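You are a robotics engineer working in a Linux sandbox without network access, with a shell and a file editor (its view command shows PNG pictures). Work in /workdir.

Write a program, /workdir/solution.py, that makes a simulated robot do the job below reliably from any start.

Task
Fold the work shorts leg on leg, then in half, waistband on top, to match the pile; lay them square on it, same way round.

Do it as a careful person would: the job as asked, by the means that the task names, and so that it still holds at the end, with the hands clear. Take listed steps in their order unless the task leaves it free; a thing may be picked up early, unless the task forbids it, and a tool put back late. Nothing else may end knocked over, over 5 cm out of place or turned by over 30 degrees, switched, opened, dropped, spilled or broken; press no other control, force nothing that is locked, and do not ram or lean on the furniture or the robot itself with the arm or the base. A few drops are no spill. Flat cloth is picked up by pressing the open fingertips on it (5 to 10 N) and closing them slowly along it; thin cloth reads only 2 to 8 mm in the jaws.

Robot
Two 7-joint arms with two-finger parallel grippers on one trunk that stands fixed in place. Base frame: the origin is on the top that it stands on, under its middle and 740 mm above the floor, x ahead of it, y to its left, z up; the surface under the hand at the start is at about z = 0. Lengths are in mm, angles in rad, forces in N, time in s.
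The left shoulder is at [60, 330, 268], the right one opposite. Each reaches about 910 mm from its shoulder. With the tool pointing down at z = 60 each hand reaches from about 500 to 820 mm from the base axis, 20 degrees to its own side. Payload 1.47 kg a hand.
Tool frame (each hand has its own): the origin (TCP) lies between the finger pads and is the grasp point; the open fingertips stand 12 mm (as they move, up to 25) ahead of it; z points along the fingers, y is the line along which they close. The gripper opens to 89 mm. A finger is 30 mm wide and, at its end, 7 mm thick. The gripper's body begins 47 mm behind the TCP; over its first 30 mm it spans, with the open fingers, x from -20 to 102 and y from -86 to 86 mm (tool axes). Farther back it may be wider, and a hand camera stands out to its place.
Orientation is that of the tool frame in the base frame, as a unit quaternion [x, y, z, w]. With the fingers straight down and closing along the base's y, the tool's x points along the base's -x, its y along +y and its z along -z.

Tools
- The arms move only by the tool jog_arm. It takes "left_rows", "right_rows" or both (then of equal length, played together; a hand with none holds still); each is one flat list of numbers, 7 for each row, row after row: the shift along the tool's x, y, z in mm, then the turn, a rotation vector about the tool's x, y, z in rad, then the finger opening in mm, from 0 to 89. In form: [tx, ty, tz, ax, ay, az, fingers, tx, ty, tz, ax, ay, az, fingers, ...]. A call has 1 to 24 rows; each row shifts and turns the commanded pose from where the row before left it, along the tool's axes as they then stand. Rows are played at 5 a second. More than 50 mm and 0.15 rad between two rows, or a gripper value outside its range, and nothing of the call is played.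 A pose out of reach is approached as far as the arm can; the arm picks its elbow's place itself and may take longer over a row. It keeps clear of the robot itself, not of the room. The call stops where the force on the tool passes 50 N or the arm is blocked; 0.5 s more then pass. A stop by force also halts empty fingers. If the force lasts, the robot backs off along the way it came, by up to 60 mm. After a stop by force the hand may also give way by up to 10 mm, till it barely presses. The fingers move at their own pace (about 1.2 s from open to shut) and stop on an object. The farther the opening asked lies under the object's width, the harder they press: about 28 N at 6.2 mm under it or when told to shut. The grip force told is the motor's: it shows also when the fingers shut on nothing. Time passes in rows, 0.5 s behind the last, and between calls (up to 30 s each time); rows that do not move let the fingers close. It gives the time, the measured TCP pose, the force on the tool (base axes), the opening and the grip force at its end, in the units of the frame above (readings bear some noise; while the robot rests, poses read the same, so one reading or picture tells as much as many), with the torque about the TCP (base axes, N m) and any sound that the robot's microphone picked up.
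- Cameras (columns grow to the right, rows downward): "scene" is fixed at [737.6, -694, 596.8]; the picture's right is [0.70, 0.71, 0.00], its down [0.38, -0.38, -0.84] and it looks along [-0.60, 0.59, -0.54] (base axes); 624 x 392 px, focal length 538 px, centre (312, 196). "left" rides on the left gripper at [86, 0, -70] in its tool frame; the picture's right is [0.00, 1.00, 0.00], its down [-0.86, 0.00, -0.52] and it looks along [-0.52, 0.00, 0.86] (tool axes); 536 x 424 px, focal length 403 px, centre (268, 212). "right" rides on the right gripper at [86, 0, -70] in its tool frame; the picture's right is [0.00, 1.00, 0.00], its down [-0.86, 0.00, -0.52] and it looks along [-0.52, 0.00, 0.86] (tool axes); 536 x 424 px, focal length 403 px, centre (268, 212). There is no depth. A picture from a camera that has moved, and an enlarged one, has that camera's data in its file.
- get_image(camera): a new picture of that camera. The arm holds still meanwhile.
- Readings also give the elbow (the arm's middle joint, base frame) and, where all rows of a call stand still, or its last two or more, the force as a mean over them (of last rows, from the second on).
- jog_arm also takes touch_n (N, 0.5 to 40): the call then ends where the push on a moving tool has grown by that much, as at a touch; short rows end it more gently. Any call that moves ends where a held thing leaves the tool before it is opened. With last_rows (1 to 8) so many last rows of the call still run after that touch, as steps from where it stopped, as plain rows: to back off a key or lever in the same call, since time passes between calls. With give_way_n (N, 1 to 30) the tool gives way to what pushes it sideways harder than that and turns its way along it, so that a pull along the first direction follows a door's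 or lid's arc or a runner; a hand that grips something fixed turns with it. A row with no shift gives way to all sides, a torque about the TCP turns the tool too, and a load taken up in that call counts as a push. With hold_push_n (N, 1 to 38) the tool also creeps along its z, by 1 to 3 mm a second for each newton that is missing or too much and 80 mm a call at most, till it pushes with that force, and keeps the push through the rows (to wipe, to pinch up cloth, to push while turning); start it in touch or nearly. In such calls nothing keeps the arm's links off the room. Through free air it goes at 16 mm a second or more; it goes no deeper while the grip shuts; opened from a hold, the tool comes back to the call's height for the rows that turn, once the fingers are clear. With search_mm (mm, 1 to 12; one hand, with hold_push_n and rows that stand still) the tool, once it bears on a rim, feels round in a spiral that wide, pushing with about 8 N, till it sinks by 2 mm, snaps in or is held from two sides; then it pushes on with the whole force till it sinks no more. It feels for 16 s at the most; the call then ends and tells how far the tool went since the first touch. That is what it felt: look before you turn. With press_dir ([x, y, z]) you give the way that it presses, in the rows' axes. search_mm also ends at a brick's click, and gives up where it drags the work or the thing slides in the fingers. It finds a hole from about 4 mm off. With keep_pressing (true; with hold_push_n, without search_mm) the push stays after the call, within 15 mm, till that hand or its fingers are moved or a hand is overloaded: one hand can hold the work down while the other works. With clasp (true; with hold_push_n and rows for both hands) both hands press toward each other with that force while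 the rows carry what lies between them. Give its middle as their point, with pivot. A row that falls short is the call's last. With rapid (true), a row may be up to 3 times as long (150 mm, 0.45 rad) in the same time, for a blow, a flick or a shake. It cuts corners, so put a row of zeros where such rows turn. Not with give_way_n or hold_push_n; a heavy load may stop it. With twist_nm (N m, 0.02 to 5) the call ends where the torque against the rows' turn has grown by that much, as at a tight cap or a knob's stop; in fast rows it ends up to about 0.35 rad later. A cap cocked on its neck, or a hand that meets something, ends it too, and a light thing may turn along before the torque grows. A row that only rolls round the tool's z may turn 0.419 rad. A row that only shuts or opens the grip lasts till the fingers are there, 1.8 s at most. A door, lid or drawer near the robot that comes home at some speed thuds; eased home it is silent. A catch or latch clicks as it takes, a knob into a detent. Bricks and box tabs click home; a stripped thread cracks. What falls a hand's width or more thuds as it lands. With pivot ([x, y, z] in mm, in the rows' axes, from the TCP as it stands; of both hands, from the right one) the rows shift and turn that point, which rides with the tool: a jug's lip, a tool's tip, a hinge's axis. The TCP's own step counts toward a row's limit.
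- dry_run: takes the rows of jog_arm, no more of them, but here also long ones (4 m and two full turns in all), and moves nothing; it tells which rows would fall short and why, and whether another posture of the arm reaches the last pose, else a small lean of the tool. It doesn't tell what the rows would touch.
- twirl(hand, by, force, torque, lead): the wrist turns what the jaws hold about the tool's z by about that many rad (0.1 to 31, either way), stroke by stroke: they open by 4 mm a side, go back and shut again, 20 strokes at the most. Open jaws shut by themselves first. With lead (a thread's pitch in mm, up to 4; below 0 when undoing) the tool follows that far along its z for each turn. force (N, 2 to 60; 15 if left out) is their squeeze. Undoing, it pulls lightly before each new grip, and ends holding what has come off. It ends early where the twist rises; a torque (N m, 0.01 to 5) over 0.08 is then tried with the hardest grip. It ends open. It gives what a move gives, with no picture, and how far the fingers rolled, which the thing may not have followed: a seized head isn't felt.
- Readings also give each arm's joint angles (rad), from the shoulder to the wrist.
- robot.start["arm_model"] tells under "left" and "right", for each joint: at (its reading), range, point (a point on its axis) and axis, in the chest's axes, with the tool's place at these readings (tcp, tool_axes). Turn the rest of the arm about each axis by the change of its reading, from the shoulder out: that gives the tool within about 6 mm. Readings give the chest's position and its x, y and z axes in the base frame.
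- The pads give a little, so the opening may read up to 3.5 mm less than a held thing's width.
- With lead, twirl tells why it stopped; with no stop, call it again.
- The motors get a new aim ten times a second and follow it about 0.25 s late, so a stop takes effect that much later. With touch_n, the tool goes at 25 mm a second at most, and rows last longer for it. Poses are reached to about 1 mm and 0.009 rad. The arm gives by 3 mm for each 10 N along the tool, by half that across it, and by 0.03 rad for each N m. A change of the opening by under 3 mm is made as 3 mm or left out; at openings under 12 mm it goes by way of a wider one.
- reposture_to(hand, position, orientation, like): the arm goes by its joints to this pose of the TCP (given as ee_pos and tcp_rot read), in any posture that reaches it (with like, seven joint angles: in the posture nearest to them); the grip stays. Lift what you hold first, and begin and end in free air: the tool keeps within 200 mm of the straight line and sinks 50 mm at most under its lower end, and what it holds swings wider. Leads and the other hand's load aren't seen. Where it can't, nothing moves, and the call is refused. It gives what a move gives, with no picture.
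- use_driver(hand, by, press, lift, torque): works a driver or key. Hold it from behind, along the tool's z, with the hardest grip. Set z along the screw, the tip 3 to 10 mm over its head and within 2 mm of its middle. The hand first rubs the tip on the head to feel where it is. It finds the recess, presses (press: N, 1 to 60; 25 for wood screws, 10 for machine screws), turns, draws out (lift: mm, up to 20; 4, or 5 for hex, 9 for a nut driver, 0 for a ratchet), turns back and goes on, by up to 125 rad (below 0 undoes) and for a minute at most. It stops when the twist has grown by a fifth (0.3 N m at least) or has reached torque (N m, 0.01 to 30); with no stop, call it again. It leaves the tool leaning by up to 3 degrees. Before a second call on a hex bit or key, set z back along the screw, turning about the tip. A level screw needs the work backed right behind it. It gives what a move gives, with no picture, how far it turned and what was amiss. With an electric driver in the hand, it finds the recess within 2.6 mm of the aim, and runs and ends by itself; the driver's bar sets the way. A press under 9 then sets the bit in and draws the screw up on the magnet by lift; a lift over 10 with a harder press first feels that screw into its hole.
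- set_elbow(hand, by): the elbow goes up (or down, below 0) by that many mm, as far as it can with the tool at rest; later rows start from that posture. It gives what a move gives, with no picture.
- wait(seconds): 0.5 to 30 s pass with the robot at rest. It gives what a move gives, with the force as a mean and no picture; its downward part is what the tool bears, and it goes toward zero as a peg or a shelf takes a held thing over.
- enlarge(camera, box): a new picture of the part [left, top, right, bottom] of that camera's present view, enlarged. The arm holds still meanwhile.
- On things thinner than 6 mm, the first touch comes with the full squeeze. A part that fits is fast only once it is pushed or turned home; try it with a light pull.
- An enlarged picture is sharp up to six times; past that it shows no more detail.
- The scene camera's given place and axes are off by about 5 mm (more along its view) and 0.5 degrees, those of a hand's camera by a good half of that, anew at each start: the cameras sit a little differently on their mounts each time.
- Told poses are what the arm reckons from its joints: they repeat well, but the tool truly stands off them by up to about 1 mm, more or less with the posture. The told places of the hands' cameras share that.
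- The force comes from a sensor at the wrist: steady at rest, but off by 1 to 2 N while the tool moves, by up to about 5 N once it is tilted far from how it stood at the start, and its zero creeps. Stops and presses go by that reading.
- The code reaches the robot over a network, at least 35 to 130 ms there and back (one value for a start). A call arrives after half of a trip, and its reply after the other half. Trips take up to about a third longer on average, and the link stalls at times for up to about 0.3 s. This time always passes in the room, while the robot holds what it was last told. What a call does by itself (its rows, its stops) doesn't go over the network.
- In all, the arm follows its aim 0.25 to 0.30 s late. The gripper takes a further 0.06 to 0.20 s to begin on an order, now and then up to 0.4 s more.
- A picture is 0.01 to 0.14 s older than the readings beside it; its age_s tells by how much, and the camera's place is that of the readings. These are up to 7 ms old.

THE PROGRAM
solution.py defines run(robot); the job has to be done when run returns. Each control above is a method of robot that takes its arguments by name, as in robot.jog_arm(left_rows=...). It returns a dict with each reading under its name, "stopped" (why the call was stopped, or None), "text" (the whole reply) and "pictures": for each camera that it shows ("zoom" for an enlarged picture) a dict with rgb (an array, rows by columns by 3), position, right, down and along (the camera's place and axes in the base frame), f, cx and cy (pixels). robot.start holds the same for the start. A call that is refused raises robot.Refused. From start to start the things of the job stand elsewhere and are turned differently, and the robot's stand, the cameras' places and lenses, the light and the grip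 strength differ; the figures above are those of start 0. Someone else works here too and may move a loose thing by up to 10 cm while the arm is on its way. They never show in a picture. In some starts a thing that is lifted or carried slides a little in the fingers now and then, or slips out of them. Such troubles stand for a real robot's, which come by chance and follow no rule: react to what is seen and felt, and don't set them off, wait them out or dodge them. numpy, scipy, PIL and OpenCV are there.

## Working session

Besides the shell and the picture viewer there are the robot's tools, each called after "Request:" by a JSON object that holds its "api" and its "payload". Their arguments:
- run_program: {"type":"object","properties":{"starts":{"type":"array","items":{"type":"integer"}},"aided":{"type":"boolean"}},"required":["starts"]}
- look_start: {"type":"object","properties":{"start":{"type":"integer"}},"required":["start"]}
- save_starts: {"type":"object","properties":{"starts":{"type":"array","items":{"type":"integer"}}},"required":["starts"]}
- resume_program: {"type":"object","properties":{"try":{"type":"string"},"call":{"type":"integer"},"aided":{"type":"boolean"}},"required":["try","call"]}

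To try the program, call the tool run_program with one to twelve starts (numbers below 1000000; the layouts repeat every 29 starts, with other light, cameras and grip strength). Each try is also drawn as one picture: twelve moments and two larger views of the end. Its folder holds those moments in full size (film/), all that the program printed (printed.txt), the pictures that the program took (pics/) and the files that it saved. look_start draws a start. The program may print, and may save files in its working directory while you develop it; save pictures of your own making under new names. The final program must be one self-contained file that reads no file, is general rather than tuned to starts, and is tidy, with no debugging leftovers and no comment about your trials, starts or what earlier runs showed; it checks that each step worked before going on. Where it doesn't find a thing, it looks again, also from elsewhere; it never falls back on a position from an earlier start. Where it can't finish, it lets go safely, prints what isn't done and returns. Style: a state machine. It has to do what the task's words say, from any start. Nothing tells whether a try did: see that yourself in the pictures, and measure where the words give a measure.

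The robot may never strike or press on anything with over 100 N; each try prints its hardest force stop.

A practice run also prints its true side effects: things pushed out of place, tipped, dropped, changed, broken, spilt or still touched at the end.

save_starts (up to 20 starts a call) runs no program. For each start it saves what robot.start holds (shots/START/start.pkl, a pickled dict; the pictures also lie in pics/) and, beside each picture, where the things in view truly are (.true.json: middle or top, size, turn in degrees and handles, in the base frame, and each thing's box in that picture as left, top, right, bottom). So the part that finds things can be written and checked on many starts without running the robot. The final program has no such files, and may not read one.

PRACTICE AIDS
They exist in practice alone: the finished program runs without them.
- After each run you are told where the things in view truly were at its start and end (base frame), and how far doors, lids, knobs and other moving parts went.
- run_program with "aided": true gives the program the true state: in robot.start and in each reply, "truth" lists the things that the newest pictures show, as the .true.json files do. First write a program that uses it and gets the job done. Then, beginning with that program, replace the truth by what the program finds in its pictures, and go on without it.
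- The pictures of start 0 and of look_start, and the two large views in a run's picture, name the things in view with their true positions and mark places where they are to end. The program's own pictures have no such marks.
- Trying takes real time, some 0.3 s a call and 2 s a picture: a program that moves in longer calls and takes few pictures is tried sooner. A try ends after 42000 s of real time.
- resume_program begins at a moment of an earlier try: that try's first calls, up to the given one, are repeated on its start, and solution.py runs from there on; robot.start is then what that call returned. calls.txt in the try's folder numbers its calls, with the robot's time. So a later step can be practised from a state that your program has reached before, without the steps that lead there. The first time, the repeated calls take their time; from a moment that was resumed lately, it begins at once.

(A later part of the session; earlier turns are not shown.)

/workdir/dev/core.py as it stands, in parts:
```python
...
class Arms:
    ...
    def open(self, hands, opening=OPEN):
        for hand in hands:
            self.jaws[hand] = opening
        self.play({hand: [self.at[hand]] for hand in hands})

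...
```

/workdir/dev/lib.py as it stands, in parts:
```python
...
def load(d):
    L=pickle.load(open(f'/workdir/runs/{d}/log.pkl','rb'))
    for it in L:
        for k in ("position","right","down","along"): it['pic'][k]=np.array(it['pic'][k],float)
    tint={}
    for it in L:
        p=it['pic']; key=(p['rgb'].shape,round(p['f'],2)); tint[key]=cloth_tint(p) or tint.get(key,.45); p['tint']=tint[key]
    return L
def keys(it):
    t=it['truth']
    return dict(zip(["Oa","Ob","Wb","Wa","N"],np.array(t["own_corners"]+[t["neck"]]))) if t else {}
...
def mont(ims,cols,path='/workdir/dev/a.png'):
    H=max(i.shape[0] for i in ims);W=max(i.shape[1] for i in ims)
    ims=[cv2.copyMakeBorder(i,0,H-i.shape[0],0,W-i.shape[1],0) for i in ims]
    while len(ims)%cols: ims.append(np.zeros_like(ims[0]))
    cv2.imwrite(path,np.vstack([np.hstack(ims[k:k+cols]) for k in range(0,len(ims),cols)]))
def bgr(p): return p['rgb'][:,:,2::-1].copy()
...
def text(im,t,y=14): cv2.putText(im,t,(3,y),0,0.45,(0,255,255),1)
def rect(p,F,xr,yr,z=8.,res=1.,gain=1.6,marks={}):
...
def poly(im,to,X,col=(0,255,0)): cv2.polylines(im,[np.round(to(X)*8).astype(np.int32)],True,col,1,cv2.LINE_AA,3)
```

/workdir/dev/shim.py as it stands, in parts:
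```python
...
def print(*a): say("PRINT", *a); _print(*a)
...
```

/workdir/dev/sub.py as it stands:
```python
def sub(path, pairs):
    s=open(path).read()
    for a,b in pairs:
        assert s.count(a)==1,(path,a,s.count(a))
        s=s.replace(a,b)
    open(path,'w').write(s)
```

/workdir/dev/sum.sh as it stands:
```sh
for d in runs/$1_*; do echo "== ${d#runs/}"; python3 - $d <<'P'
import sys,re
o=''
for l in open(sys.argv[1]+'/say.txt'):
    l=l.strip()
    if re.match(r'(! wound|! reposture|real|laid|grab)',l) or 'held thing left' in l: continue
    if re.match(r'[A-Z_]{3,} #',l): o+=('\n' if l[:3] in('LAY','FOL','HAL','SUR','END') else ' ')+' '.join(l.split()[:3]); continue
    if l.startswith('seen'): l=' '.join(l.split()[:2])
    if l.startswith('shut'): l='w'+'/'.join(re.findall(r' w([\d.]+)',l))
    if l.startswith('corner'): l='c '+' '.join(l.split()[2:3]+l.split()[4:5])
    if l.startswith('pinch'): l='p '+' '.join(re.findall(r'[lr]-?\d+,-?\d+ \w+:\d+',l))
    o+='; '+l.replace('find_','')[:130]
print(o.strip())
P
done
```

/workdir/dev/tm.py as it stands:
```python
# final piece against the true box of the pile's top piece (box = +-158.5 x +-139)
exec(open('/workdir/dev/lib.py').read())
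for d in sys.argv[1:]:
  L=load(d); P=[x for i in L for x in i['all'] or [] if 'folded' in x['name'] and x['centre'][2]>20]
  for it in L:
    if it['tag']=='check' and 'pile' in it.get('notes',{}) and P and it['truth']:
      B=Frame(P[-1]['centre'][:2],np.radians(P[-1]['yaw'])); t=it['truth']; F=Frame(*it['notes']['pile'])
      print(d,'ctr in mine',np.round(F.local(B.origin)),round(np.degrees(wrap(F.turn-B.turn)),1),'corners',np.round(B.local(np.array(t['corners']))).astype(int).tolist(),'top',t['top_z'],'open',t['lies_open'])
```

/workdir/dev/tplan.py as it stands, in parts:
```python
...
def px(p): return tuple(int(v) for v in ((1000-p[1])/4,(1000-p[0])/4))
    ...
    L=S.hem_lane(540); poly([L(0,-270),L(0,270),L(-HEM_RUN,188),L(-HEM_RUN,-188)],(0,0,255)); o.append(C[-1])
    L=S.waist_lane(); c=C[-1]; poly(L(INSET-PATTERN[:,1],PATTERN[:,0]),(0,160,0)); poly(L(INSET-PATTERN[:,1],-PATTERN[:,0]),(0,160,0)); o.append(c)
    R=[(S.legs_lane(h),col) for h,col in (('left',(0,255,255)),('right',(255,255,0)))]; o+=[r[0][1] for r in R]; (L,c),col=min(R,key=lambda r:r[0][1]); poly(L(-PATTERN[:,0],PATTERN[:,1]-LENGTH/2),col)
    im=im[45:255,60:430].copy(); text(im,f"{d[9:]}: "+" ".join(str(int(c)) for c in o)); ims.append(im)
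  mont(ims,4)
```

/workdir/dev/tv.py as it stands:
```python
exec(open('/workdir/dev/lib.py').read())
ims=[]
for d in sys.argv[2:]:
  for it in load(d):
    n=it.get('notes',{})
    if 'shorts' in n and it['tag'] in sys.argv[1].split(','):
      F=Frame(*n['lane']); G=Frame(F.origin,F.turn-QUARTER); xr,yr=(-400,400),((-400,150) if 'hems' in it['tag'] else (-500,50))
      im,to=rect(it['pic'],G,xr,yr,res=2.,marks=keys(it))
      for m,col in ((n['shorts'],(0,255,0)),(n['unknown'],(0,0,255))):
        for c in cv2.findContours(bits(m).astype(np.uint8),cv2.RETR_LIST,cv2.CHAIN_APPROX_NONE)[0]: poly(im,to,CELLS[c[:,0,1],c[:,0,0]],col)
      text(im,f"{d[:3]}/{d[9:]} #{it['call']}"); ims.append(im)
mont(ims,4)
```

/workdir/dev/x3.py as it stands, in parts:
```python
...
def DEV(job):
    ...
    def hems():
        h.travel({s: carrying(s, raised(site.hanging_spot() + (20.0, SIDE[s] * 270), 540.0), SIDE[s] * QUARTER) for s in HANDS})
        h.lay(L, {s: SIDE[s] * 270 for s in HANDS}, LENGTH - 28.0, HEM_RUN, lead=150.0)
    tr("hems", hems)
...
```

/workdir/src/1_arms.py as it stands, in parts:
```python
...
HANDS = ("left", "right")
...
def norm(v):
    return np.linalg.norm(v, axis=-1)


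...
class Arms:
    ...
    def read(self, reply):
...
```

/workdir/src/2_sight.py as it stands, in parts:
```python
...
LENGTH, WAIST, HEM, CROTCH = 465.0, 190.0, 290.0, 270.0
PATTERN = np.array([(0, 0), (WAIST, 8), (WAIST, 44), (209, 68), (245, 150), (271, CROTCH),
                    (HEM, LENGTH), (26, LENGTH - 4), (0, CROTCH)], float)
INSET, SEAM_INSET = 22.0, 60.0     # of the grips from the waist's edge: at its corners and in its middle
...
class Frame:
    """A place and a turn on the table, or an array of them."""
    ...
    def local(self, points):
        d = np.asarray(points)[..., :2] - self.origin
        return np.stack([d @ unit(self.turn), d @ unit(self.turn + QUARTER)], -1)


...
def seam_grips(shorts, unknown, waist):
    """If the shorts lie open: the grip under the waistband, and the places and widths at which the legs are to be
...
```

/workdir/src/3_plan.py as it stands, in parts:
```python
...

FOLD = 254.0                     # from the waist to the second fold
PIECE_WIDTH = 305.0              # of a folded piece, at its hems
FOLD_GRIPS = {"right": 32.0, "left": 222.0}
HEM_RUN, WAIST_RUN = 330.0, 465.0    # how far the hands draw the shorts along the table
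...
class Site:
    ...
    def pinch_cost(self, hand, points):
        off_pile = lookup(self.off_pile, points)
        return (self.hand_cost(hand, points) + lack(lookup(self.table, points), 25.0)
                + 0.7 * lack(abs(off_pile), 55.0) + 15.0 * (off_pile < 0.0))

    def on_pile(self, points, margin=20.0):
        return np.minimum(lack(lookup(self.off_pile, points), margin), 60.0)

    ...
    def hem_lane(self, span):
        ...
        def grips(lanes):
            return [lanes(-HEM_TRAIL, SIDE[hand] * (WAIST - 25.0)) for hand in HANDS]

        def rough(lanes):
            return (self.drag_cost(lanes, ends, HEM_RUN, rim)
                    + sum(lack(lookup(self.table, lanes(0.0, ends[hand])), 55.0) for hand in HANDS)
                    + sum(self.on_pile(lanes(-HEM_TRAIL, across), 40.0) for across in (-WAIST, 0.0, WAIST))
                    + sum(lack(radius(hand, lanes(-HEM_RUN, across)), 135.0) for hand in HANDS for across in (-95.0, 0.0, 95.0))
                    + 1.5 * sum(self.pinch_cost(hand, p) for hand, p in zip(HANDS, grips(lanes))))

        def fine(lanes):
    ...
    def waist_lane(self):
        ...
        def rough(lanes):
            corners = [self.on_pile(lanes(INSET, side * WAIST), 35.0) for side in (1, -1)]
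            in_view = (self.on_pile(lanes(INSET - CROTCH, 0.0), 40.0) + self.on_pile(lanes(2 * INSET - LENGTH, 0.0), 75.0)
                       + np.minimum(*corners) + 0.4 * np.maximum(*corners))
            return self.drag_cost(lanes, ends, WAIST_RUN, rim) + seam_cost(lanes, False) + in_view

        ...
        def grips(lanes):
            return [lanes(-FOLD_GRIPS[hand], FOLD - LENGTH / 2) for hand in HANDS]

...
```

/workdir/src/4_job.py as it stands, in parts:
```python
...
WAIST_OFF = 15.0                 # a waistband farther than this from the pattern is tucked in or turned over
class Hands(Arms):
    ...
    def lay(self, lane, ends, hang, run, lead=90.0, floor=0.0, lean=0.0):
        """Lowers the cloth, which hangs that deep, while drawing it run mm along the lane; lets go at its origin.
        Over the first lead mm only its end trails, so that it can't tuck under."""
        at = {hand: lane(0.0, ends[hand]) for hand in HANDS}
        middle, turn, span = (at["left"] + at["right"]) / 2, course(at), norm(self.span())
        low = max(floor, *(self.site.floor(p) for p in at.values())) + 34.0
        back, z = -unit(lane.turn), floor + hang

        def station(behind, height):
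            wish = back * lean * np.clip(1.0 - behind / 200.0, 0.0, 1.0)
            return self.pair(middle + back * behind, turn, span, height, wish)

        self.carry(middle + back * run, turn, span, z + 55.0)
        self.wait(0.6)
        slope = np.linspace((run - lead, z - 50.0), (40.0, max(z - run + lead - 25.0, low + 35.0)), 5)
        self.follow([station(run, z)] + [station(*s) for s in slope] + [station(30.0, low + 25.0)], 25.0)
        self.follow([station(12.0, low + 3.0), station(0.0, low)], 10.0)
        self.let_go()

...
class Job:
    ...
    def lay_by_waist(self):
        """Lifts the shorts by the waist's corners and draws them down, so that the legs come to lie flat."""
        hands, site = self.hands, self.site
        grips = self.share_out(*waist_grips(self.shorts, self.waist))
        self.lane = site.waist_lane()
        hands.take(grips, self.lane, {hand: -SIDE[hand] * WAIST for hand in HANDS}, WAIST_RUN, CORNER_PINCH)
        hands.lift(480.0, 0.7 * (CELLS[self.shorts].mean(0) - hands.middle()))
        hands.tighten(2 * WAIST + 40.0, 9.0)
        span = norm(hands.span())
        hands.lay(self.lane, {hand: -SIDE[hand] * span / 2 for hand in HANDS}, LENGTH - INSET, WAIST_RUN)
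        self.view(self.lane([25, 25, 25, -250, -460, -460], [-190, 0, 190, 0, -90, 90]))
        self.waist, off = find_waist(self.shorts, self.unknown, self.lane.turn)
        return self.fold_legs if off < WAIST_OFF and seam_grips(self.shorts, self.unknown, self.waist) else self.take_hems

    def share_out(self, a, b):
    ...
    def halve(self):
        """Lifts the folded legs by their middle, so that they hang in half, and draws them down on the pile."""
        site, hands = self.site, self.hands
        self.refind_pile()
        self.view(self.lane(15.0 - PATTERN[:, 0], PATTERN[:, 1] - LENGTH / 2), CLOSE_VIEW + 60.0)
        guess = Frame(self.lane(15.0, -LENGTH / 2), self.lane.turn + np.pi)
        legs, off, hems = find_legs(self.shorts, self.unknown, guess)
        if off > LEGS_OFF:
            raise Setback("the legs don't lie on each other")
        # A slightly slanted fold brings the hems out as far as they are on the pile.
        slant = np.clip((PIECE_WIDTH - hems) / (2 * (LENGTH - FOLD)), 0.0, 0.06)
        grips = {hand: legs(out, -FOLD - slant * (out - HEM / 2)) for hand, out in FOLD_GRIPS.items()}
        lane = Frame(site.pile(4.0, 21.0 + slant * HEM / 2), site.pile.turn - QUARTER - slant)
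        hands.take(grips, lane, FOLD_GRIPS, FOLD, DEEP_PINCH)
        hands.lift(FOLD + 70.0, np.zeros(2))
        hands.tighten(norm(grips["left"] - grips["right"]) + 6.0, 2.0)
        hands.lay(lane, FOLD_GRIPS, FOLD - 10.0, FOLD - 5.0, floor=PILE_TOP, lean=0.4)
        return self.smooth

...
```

```bash
cd /workdir && bash dev/sum.sh 028 | cut -c1-460
```

```text
== 028_start29
SURVEY #0 t0 PICK #6 t10; p r218,-198 Oa:121; w7.2 HANG #10 t24; c Ob:33 L545 HANG #24 t54; c Oa:67 L665; taut 540 T1.1
LAY_BY_HEMS #42 t92; lay 520,-380 0; seen 0.35; waist inf; band_shows 000 PICK #53 t116; p r504,-622 Oa:41; w7.5 HANG #57 t130; c Ob:55 L606 HANG #79 t167; c Oa:31 L670; taut 540 T0.2
LAY_BY_HEMS #95 t200; lay 520,-380 0; seen 0.54; waist 16; band_shows 000 TAKE_HEMS #107 t225; seen 0.54; p l503,-109 Ob:23 r546,-645 Oa:70; w6.4/10.0; taut 539 T1.5
LAY_BY_HEMS #117 t252; lay 520,-380 0; seen 0.36; waist 30; band_shows 000 PICK #129 t279; p r530,-114 Ob:24; w7.5 HANG #133 t294; ~r #134 w7.5>6.0 z417; c Oa:31 L588 HANG #147 t327; c Ob:122 L660; taut 541 T0.3
LAY_BY_HEMS #174 t370; lay 520,-380 0; seen 0.52; waist 8; band_shows 111
LAY_BY_WAIST #186 t395; p l280,-295 Wa:21 r401,-624 Wb:26; w4.8/3.6; taut 378 T9.3; lay 200,-240 210; seen 0.88; waist 3; slit c276 h444 w84
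FOLD_LEGS #208 t446; slit c276 h444 w84; p r235,-213 N:69 l538,-25 Ob:259; w4.4/6.8; taut 370 T1.6; lay 460,-100 330
HALVE #237 t510; seen 0.46; legs 20 O280; p r445,-80 N:256 l290,29 Ob:192; w10.4/8.1; taut 197 T0.2; lay 328,-104 -5; top 77.0 SMOOTH #260 t550; top 77.0 CHECK #265 t557; final Oa288,182,34 Ob102,214,33 Wb138,273,40 Wa176,254,43 N-10,267,52; band_shows 101; PRINT Done: the shorts lie folded on the pile.
END #270 t567
== 028_start31
SURVEY #0 t0 PICK #6 t10; p l238,124 Oa:120; w8.8 HANG #10 t24; ~l #11 w8.8>6.8 z416; c Ob:35 L515; ~r #22 w6.0>3.6 z669 HANG #24 t58; c Oa:69 L638; taut 541 T1.3
LAY_BY_HEMS #46 t98; lay 520,380 0; seen 0.4; waist inf; band_shows 000 PICK #57 t122; p l492,130 Ob:28; w10.0 HANG #61 t138; c Oa:30 L610 HANG #75 t173; c Ob:36 L674; taut 540 T0.9
LAY_BY_HEMS #99 t212; lay 520,380 0; seen 0.66; waist 11; band_shows 111
LAY_BY_WAIST #110 t236; p l243,604 Wb:20 r222,266 Wa:29; w4.4/3.2; taut 371 T9.1; lay 200,200 160; seen 0.87; waist 15; slit c280 h448 w110
FOLD_LEGS #132 t292; slit c280 h448 w110; p l185,144 N:68 r522,18 Ob:285; w8.4/4.8; taut 373 T2.6; lay 240,-20 220
HALVE #162 t359; seen 0.47; legs 14 O290; p r249,-16 N:242 l406,91 Oa:197; w10.4/12.0; taut 195 T2.6; lay 466,249 -47; top 72.0 SMOOTH #186 t408; top 68.0 CHECK #191 t415; final Oa298,209,30 Ob272,143,47 Wb190,243,64 Wa172,269,41 N40,261,41; band_shows 111; PRINT Done: the shorts lie folded on the pile.
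END #197 t429
== 028_start33
SURVEY #0 t0 PICK #6 t10; p l216,144 Oa:122; w7.2 HANG #10 t23; ~l #11 w7.2>4.4 z416; c Ob:36 L535 HANG #26 t57; c Oa:105 L643; taut 540 T0.6
LAY_BY_HEMS #44 t94; lay 520,360 10; seen 0.55; waist 8; band_shows 111
LAY_BY_WAIST #55 t119; p l285,544 Wa:12 r275,202 Wb:23; w4.0/4.0; taut 368 T8.8; lay 200,240 140; seen 0.93; waist 5; slit c276 h456 w78
FOLD_LEGS #76 t169; slit c276 h456 w78; p l227,227 N:63 r504,-15 Ob:287; w4.8/4.0; taut 382 T2.3; lay 240,-20 220
HALVE #105 t228; seen 0.47; legs 10 O297; p r249,-28 N:255 l402,84 Ob:180; w12.8/10.8; taut 190 T2.0; lay 420,289 -60; top 76.0 SMOOTH #129 t278; top 77.0 CHECK #134 t286; final Oa276,171,33 Ob276,234,20 Wb206,237,41 Wa187,244,63 N13,259,41; band_shows 111; PRINT Done: the shorts lie folded on the pile.
END #140 t298
== 028_start35
SURVEY #0 t0 PICK #6 t10; p l274,168 Oa:123; w4.8 HANG #10 t23; c Ob:36 L523 HANG #24 t58; c Oa:58 L655; taut 541 T0.7
LAY_BY_HEMS #50 t100; lay 520,380 0; seen 0.65; waist 8; band_shows 111
LAY_BY_WAIST #61 t124; p l287,621 Wa:21 r210,282 Wb:22; w3.6/6.0; ~r #67 w6.0>3.6 z474; taut 374 T9.8; lay 200,220 160; ! short lay_by_waist 78 right : row 1 (row 1: the arm can't take that pose from this posture; short by 0.0 mm and 0.052 rad) 262,3; seen 0.88; waist 9; slit c276 h460 w93
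FOLD_LEGS #82 t176; slit c276 h460 w93; p l230,211 N:64 r580,84 Ob:272; w4.8/4.0; taut 387 T2.4; lay 240,-20 220
HALVE #111 t232; seen 0.49; legs 13 O287; p r246,-16 N:247 l400,96 Ob:188; w9.2/12.8; ~r #121 w12.8>9.6 z320; taut 194 T3.1; lay 406,216 -64; top 76.0 SMOOTH #135 t280; top 77.0 CHECK #140 t288; final Oa290,171,34 Ob284,225,37 Wb184,253,47 Wa187,243,72 N8,261,55; band_shows 111; PRINT Done: the shorts lie folded on the pile.
END #145 t299
== 028_start37
SURVEY #0 t0 PICK #6 t10; p l264,26 Oa:117; w10.9 HANG #10 t24; ~l #11 w10.9>8.8 z417; c Ob:25 L520 HANG #24 t58; c Oa:46 L679; taut 540 T0.5
LAY_BY_HEMS #50 t96; lay 520,-260 0; seen 0.67; waist 7; band_shows 111
LAY_BY_WAIST #63 t123; p l219,-116 Wa:28 r234,-466 Wb:27; w8.8/9.9; ~l #68 w8.8>6.1 z475; taut 364 T8.9; lay 160,40 150; ~r #73 w9.5>4.8 z498; seen 0.87; waist 5; slit c280 h456 w85
FOLD_LEGS #83 t170; slit c280 h456 w85; p l184,41 N:62 r499,-150 Oa:248; w7.1/6.5; ~l #99 w7.1>5.1 z356; ~r #99 w6.5>4.1 z356; taut 379 T2.4; lay 240,-260 190
HALVE #112 t233; seen 0.48; legs 13 O293; p r250,-270 N:256 l439,-252 Ob:209; w9.9/11.2; taut 192 T2.0; lay 385,87 -10; ~r #128 w10.9>8.2 z331; top 72.0 SMOOTH #136 t285; top 72.0 CHECK #141 t292; final Oa278,162,33 Ob286,207,38 Wb182,256,53 Wa180,238,57 N3,261,51; band_shows 111; PRINT Done: the shorts lie folded on the pile.
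END #146 t303
== 028_start41
SURVEY #0 t0 PICK #6 t10; p l114,-78 N:29; w8.1 HANG #10 t23; c Oa:27 L436 HANG #24 t57; c Ob:33 L678; taut 541 T0.7
LAY_BY_HEMS #40 t92; lay 520,380 0; seen 0.62; waist 8; band_shows 111
LAY_BY_WAIST #51 t115; p l240,576 Wb:24 r236,226 Wa:22; w4.3/11.5; taut 367 T8.7; lay 200,240 150; seen 0.9; waist 4; slit c276 h456 w82
FOLD_LEGS #71 t162; slit c276 h456 w82; p l234,222 N:63 r552,37 Oa:276; w8.1/4.3; taut 383 T1.6; lay 240,-20 220
HALVE #100 t220; seen 0.48; legs 5 O290; p r254,-18 N:253 l408,94 Oa:200; w10.8/10.8; ~l #110 w10.8>8.7 z321; ~r #110 w10.8>8.4 z321; taut 193 T2.0; lay 495,283 -48; top 75.0 SMOOTH #124 t270; top 70.0 CHECK #129 t278; final Oa278,232,32 Ob286,172,33 Wb206,248,54 Wa182,245,46 N21,259,42; band_shows 011; PRINT Done: the shorts lie folded on the pile.
END #135 t289
```

```bash
cd /workdir; python3 dev/tm.py $(cd runs; ls -d 028_*); cat > dev/tb.py <<'E'
# leg on leg, final from above in the frame of the pile's box, and the end frame
exec(open('/workdir/dev/lib.py').read())
ims=[]
for d in sys.argv[1:]:
  L=load(d); P=[x for i in L for x in i['all'] or [] if 'folded' in x['name'] and x['centre'][2]>20]
  for k,it in enumerate(L):
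    if it['tag']=='zoom':
      F=Frame(*L[k-1]['notes']['pile'])
      B=Frame(P[-1]['centre'][:2],np.radians(P[-1]['yaw'])) if P else Frame(F(154,134),F.turn+0.017)
      b=[i for i in L[:k] if 'legs' in i.get('notes',{})][-1]; G=Frame(*b['notes']['legs'])
      a,to=rect(b['pic'],G,(-40,340),(-500,32),res=1.4,gain=1.9,marks=keys(b)); poly(a,to,G(*(PATTERN*(1,-1)).T))
      im,to=rect(it['pic'],B,(-200,200),(-190,190),z=45,res=1.,gain=1.9,marks=keys(it))
      poly(im,to,B([-158.5,158.5,158.5,-158.5],[-139,-139,139,139])); text(im,d); ims.append(np.hstack([a[:380],im]))
mont(ims,2 if len(ims)<7 else 3)
E
python3 dev/tb.py $(cd runs; ls -d 028_*)
```

```text
028_start29 ctr in mine [147. 134.] -0.6 corners [[111, -133], [141, 46], [-162, 132], [-152, -119]] top 77.0 open 0.3
028_start31 ctr in mine [153. 125.] -0.7 corners [[146, 82], [-134, 143], [-156, -103], [101, -126]] top 68.0 open 0.29
028_start33 ctr in mine [158. 131.] -1.6 corners [[129, 90], [-141, 131], [-162, -113], [112, -137]] top 77.0 open 0.29
028_start35 ctr in mine [158. 133.] -1.1 corners [[135, 87], [-151, 132], [-156, -100], [108, -134]] top 77.0 open 0.3
028_start37 ctr in mine [152. 135.] -0.9 corners [[134, 78], [-150, 129], [-158, -113], [105, -136]] top 72.0 open 0.3
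028_start41 ctr in mine [155. 131.] -1.0 corners [[125, 98], [-141, 129], [-153, -110], [120, -134]] top 70.0 open 0.29
```

View /workdir/dev/a.png

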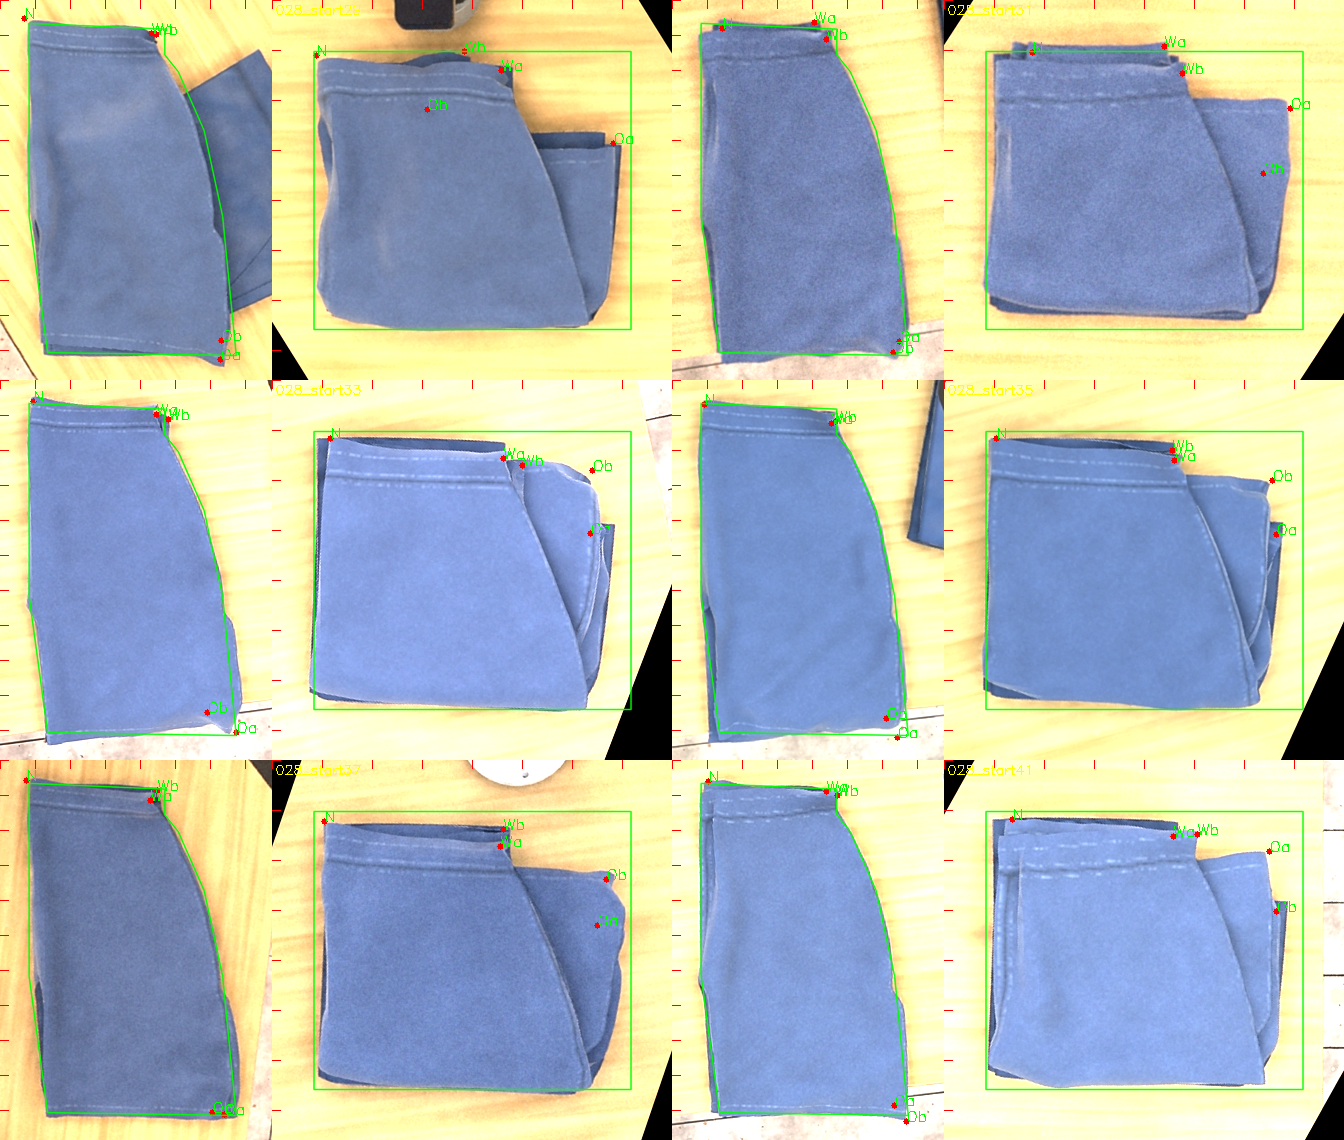

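```bash
cd /workdir && python3 - <<'E'
exec(open('/workdir/dev/lib.py').read())
for d in sorted(x[14:] for x in glob.glob('/workdir/runs/02[568]_*')):
  L=load(d); o=''
  for it in L:
    n=it.get('notes',{}); K=keys(it)
    if 'shorts' in n and it['tag']=='lay_by_waist': o+=f" flat OO {norm(K['Oa']-K['Ob']):.0f} WW {norm(K['Wa']-K['Wb']):.0f} z{K['Oa'][2]:.0f},{K['Ob'][2]:.0f}"
    if 'legs' in n:
      G=Frame(*n['legs']); o+=' | legs '+' '.join(a+str(np.round(G.local(K[a])).astype(int).tolist()).replace(' ','') for a in K)
  if o: print(d[:3],d[9:],o)
ims=[]
for d in ['028_start29','028_start41']:
  L=load(d); k=[i for i,it in enumerate(L) if 'legs' in it.get('notes',{})][-1]
  for it in L[k+1:k+5]:
    im=np.clip(bgr(it['pic'])*1.5,0,255).astype(np.uint8); im=cv2.resize(im,None,fx=400/im.shape[1],fy=400/im.shape[1],interpolation=cv2.INTER_AREA); ims.append(im)
mont(ims,4)
E
```

```text
025 30  flat OO 571 WW 382 z2,19 | legs Oa[274,-476] Ob[264,-456] Wb[182,-19] Wa[180,-23] N[0,3]
025 34  flat OO 551 WW 375 z14,-22 | legs Oa[267,-478] Ob[275,-475] Wb[173,-4] Wa[184,-13] N[4,7]
026 29  flat OO 571 WW 380 z9,-115
026 32  flat OO 507 WW 378 z4,-110 | legs Oa[285,-461] Ob[283,-467] Wb[184,-15] Wa[187,-19] N[5,-2]
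026 33  flat OO 562 WW 311 z13,15
026 38  flat OO 544 WW 377 z4,-103 | legs Oa[268,-461] Ob[284,-451] Wb[183,-20] Wa[175,-16] N[5,1]
026 44  flat OO 589 WW 381 z5,12 | legs Oa[277,-473] Ob[269,-459] Wb[182,-7] Wa[183,-16] N[1,10]
028 29  flat OO 560 WW 378 z9,-111 | legs Oa[268,-471] Ob[270,-445] Wb[178,-16] Wa[172,-14] N[-5,7]
028 31  flat OO 583 WW 360 z-77,12 | legs Oa[279,-446] Ob[270,-461] Wb[176,-24] Wa[160,0] N[31,-8]
028 33  flat OO 579 WW 383 z16,-21 | legs Oa[290,-461] Ob[250,-434] Wb[196,-23] Wa[179,-16] N[6,2]
028 35  flat OO 554 WW 380 z11,-85 | legs Oa[275,-469] Ob[261,-442] Wb[189,-26] Wa[183,-28] N[5,-3]
028 37  flat OO 554 WW 375 z-94,17 | legs Oa[274,-465] Ob[258,-462] Wb[181,-10] Wa[171,-25] N[-3,3]
028 41  flat OO 584 WW 384 z-69,9 | legs Oa[272,-451] Ob[289,-473] Wb[191,-18] Wa[177,-12] N[11,2]
```

View /workdir/dev/a.png

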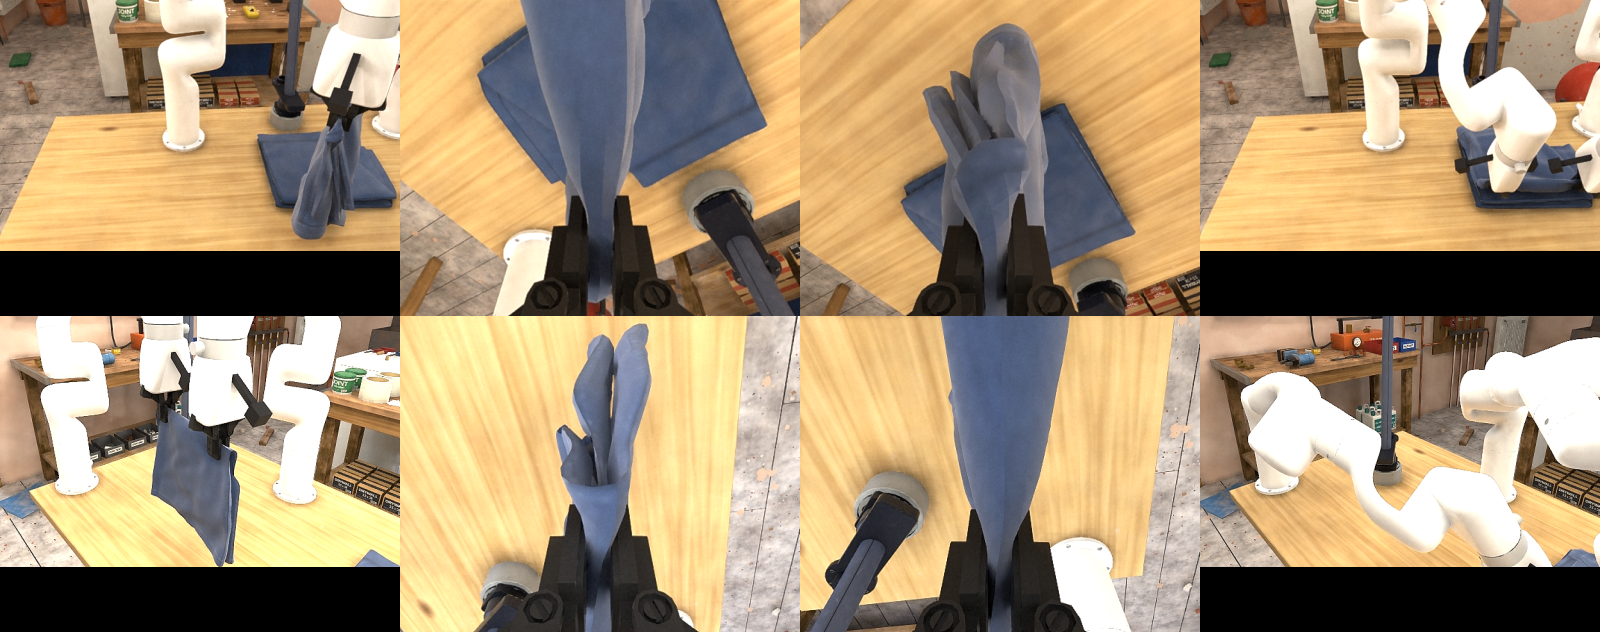

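```bash
cd /workdir && python3 - <<'E'
exec(open('/workdir/dev/lib.py').read())
print({(tuple(x['size']),x['centre'][2]) for f in glob.glob('shots/*/pics/*.true.json') for x in (lambda j: j if isinstance(j,list) else j.get('things',[]))(json.load(open(f))) if 'folded' in x['name']})
ims=[]
for d in ['028_start33','028_start35','028_start41']:
  L=load(d); k=[i for i,it in enumerate(L) if 'legs' in it.get('notes',{})][-1]
  b=[i for i in L[:k] if i['tag']=='halve' and 'notes' not in i][0]
  P=[x for x in b['all'] if 'folded' in x['name']]
  Bs=[Frame(p['centre'][:2],np.radians(p['yaw'])) for p in P]; print([(p['centre'],p['yaw'],p['size']) for p in P], np.round(Bs[0].local(b['pic']['position'])), b['pic']['position'][2])
  im,to=rect(b['pic'],Bs[0],(-185,185),(-180,165),z=30,res=.7,gain=2.0)
  for B,c in zip(Bs,((0,255,0),(0,0,255))): poly(im,to,B([-158.5,158.5,158.5,-158.5],[-139,-139,139,139]),c)
  ims.append(im)
mont(ims,3)
E
```

```text
{((317.0, 278.0, 16.0), 24.0), ((317.0, 278.0, 16.0), 8.0)}
[([495.0, 461.0, 24.0], 33.0, [317.0, 278.0, 16.0])] [-87.   2.] 561.0
[([490.0, 383.0, 24.0], 30.0, [317.0, 278.0, 16.0])] [-66.  21.] 562.1
[([530.0, 463.0, 24.0], 45.0, [317.0, 278.0, 16.0])] [-34.  17.] 563.6
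```

View /workdir/dev/a.png

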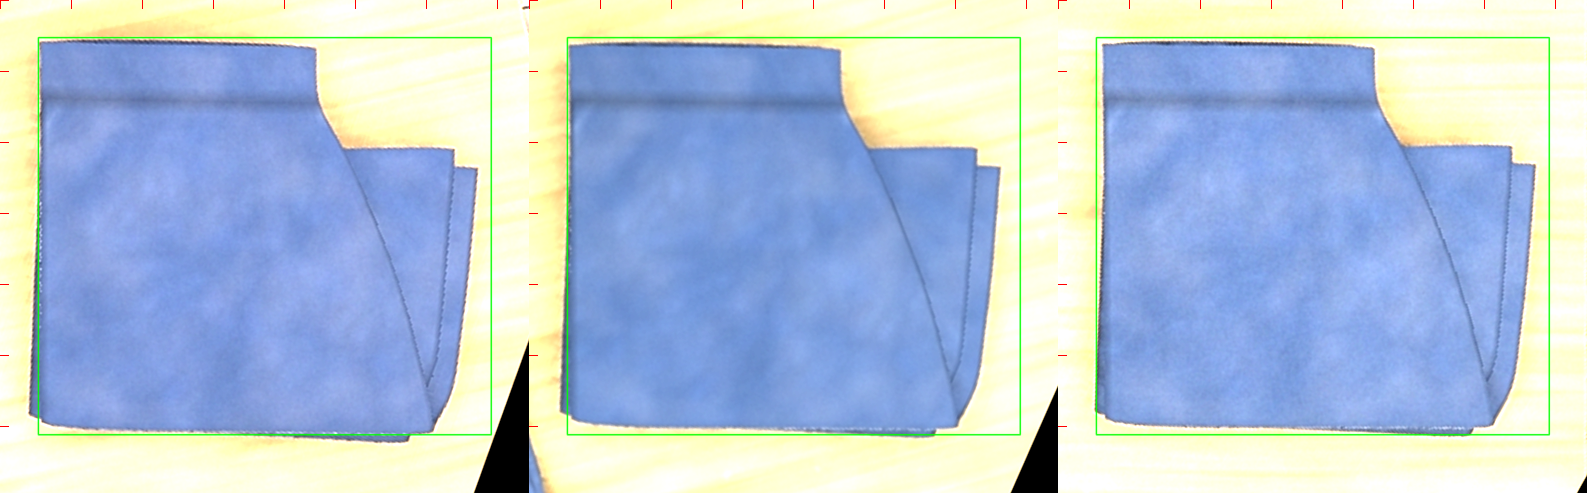

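```bash
cd /workdir && python3 dev/tv.py lay_by_hems $(cd runs; ls -d 028_*); grep -h -E "corner|grab" runs/028_start29/say.txt runs/028_start31/say.txt | cut -c1-90
```

```text
  corner 317,46,341 Ob:33 Wb:141 L545 held Oa:174 Wa:229
  grab #21 t45 l310,15,341 w2.3 F1 r342,-39,878 w6.0 F4
  corner 343,112,225 Oa:67 Wa:94 L665 held Ob:36 Wb:459
  grab #37 t79 l342,3,881 w2.9 F2 r336,143,225 w3.2 F1
  corner 379,83,290 Ob:55 Wb:130 L606 held Oa:39 Wa:351
  grab #76 t158 l372,52,290 w3.2 F1 r338,-43,882 w6.8 F4
  corner 249,40,218 Oa:31 Wa:140 L670 held Ob:50 Wb:412
  grab #90 t187 l341,2,880 w3.2 F2 r243,71,217 w2.3 F1
  corner 335,-27,293 Oa:31 Wa:119 L588 held Ob:38 Wb:387
  grab #144 t318 l328,-58,291 w2.9 F1 r341,-43,880 w5.6 F4
  corner 278,-1,223 Ob:122 Wb:135 L660 held Oa:29 Wa:464
  grab #169 t357 l341,3,880 w2.9 F2 r271,30,222 w1.6 F2
  corner 363,84,368 Ob:35 Wb:128 L515 held Oa:154 Wa:228
  grab #21 t49 l339,40,880 w6.4 F2 r356,115,368 w6.0 F0
  corner 320,0,243 Oa:69 Wa:102 L638 held Ob:19 Wb:461
  grab #41 t85 l313,-31,244 w4.4 F1 r340,-2,880 w3.2 F3
  corner 386,-11,275 Oa:30 Wa:78 L610 held Ob:25 Wb:416
  grab #72 t164 l339,42,880 w8.8 F3 r378,20,275 w2.8 F0
  corner 347,67,210 Ob:36 N:114 L674 held Oa:31 Wa:471
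  grab #94 t199 l339,36,210 w3.2 F1 r341,-2,880 w2.8 F2
```

View /workdir/dev/a.png

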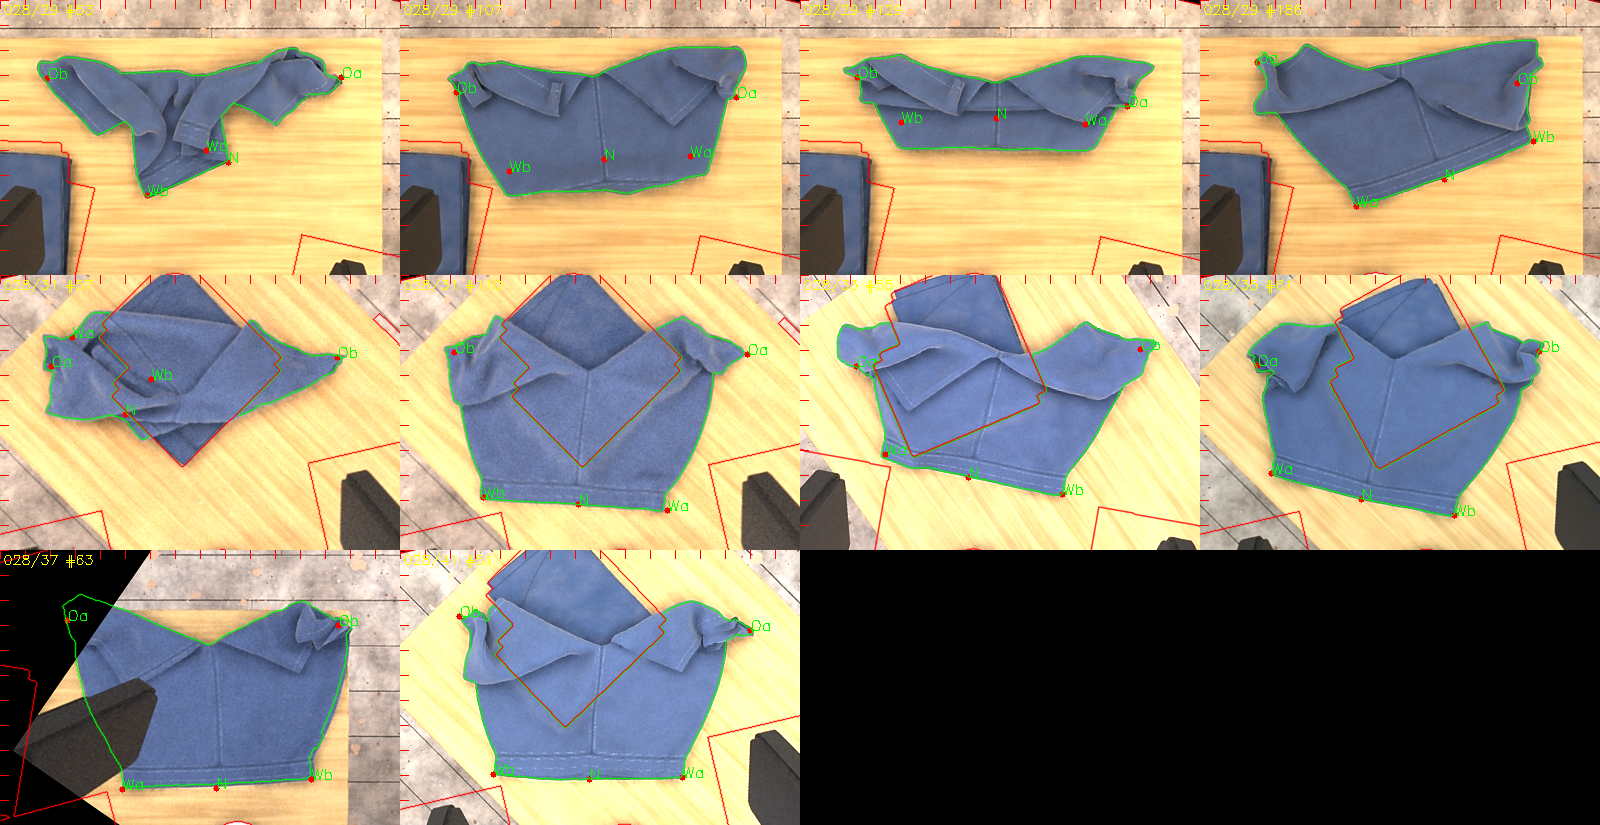

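```bash
cd /workdir && python3 - <<'E'
exec(open('dev/sub.py').read())
sub('src/4_job.py',[
('''        slope = np.linspace((run - lead, z - 50.0), (40.0, max(z - run + lead - 25.0, low + 35.0)), 5)
''','''        slope = np.linspace((run - lead, z - 0.55 * lead), (40.0, max(z - run + 0.45 * lead + 25.0, low + 35.0)), 5)
'''),('lead=150.0','lead=180.0'),
('site.pile(4.0, 21.0 + slant','site.pile(6.0, 18.0 + slant'),('0.0, 0.06)\n','0.02, 0.065)\n')])
sub('src/3_plan.py',[('FOLD = 254.0','FOLD = 261.0'),('PIECE_WIDTH = 305.0','PIECE_WIDTH = 310.0'),('"left": 222.0','"left": 234.0'),
('''                    + 1.5 * sum(self.pinch_cost(hand, p) for hand, p in zip(HANDS, grips(lanes)))
                    + 60.0''','''                    + sum(1.5 * self.pinch_cost(hand, p) + 2.0 * self.on_pile(p) for hand, p in zip(HANDS, grips(lanes)))
                    + 60.0''')])
sub('dev/x3.py',[('lead=150.0','lead=180.0')])
sub('dev/tplan.py',[('''PATTERN[:,1]-LENGTH/2),col)''','''PATTERN[:,1]-LENGTH/2),col)
    for g in FOLD_GRIPS.values(): cv2.circle(im,px(L(15-g,FOLD-LENGTH/2)),4,col,-1)''')])
E
python3 dev/tplan.py 021_start29 021_start32 022_start54 022_start55 021_start34 $(cd runs; ls -d 02[12]_start3[78] 02[12]_start41)
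```

```text
(no output)
```

View /workdir/dev/a.png

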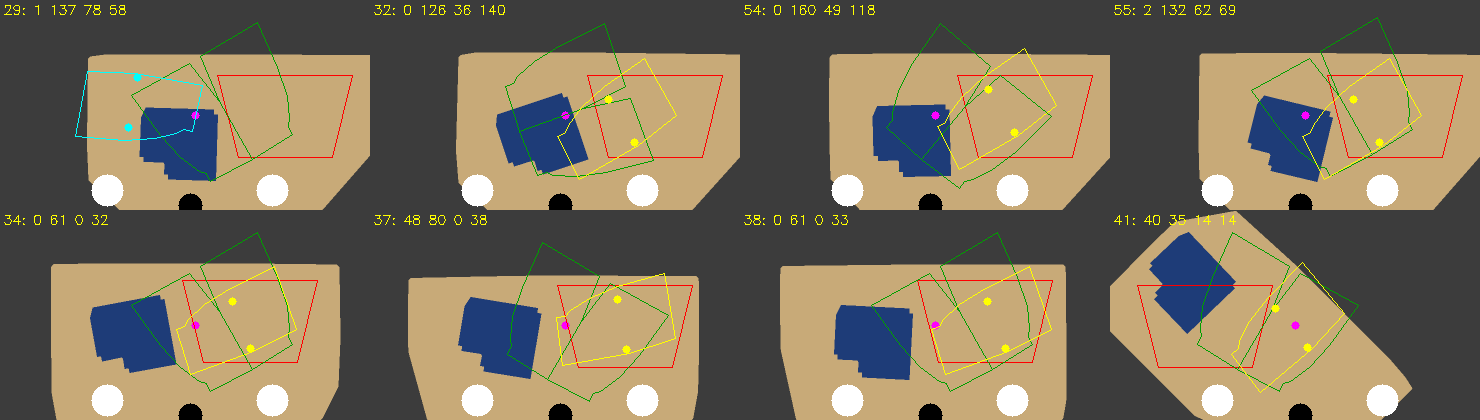

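```bash
cd /workdir && python3 - <<'E'
exec(open('dev/sub.py').read())
sub('src/3_plan.py',[('''            in_view = (self.on_pile(lanes(INSET - CROTCH, 0.0), 40.0) + self.on_pile(lanes(2 * INSET - LENGTH, 0.0), 75.0)
                       + np.minimum(*corners) + 0.4 * np.maximum(*corners))
''','''            slit = self.on_pile(lanes(INSET - CROTCH, 0.0), 35.0) + self.on_pile(lanes(2 * INSET - LENGTH, 0.0), 70.0)
            in_view = 4.0 * slit + np.minimum(*corners) + 0.4 * np.maximum(*corners)
''')])
sub('src/4_job.py',[('''        return self.fold_legs if off < WAIST_OFF and seam_grips(self.shorts, self.unknown, self.waist) else self.take_hems
''','''        if off < WAIST_OFF and seam_grips(self.shorts, self.unknown, self.waist):
            return self.fold_legs
        site.failed.append(self.lane)
        return self.take_hems
''')])
E
python3 dev/tplan.py $(cd runs; ls -d 02[12]_start*)
```

```text
(no output)
```

View /workdir/dev/a.png

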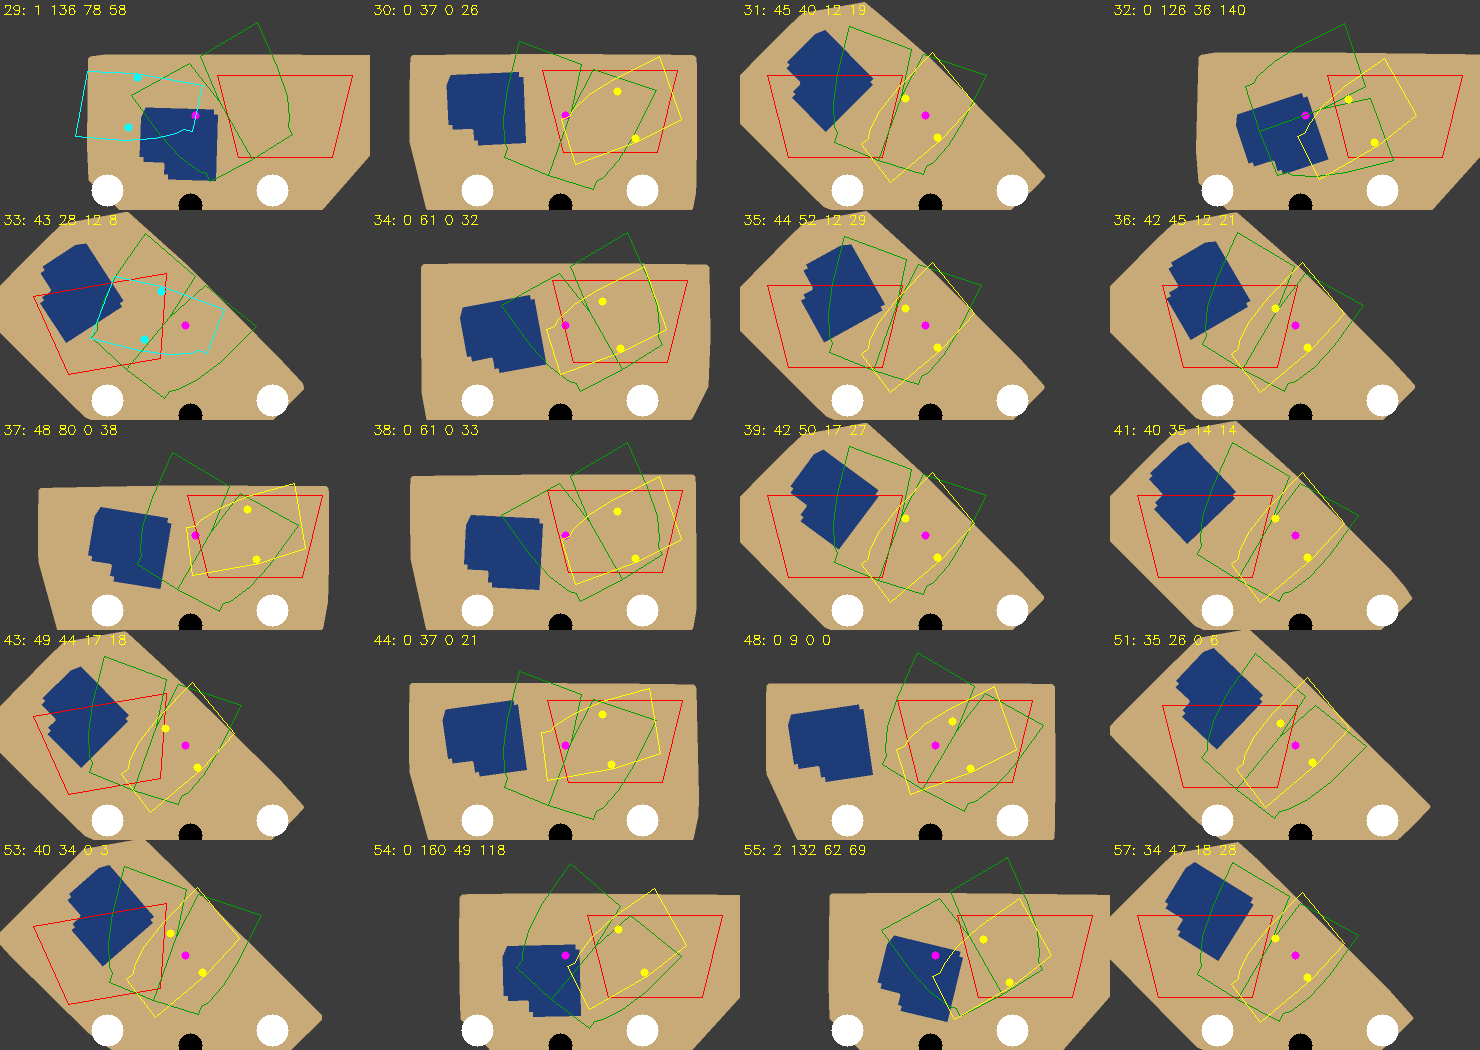

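```bash
cd /workdir && python3 - <<'E'
exec(open('dev/sub.py').read())
sub('src/3_plan.py',[('''            slit = self.on_pile(lanes(INSET - CROTCH, 0.0), 35.0) + self.on_pile(lanes(2 * INSET - LENGTH, 0.0), 70.0)
            in_view = 4.0 * slit +''','''            seam = sum(self.on_pile(lanes(INSET - down, 0.0), margin)
                       for down, margin in ((SEAM_INSET, 30.0), (CROTCH, 35.0), (LENGTH - INSET, 70.0)))
            in_view = 4.0 * seam +''')])
sub('dev/tplan.py',[('''o.append(c)
''','''o.append(c); cv2.circle(im,px(L(-38,0)),4,(0,160,0),-1); print(d,L.origin,round(np.degrees(L.turn)))
''')])
E
python3 dev/tplan.py 021_start29 021_start32 022_start54 022_start55 028_start29 026_start32 024_start54 024_start55
```

```text
021_start29 [ 200. -240.] 210
021_start32 [ 200. -240.] 210
022_start54 [ 200. -240.] 210
022_start55 [ 220. -280.] 210
028_start29 [ 200. -240.] 210
026_start32 [ 200. -240.] 210
024_start54 [ 200. -240.] 210
024_start55 [ 220. -280.] 210
```

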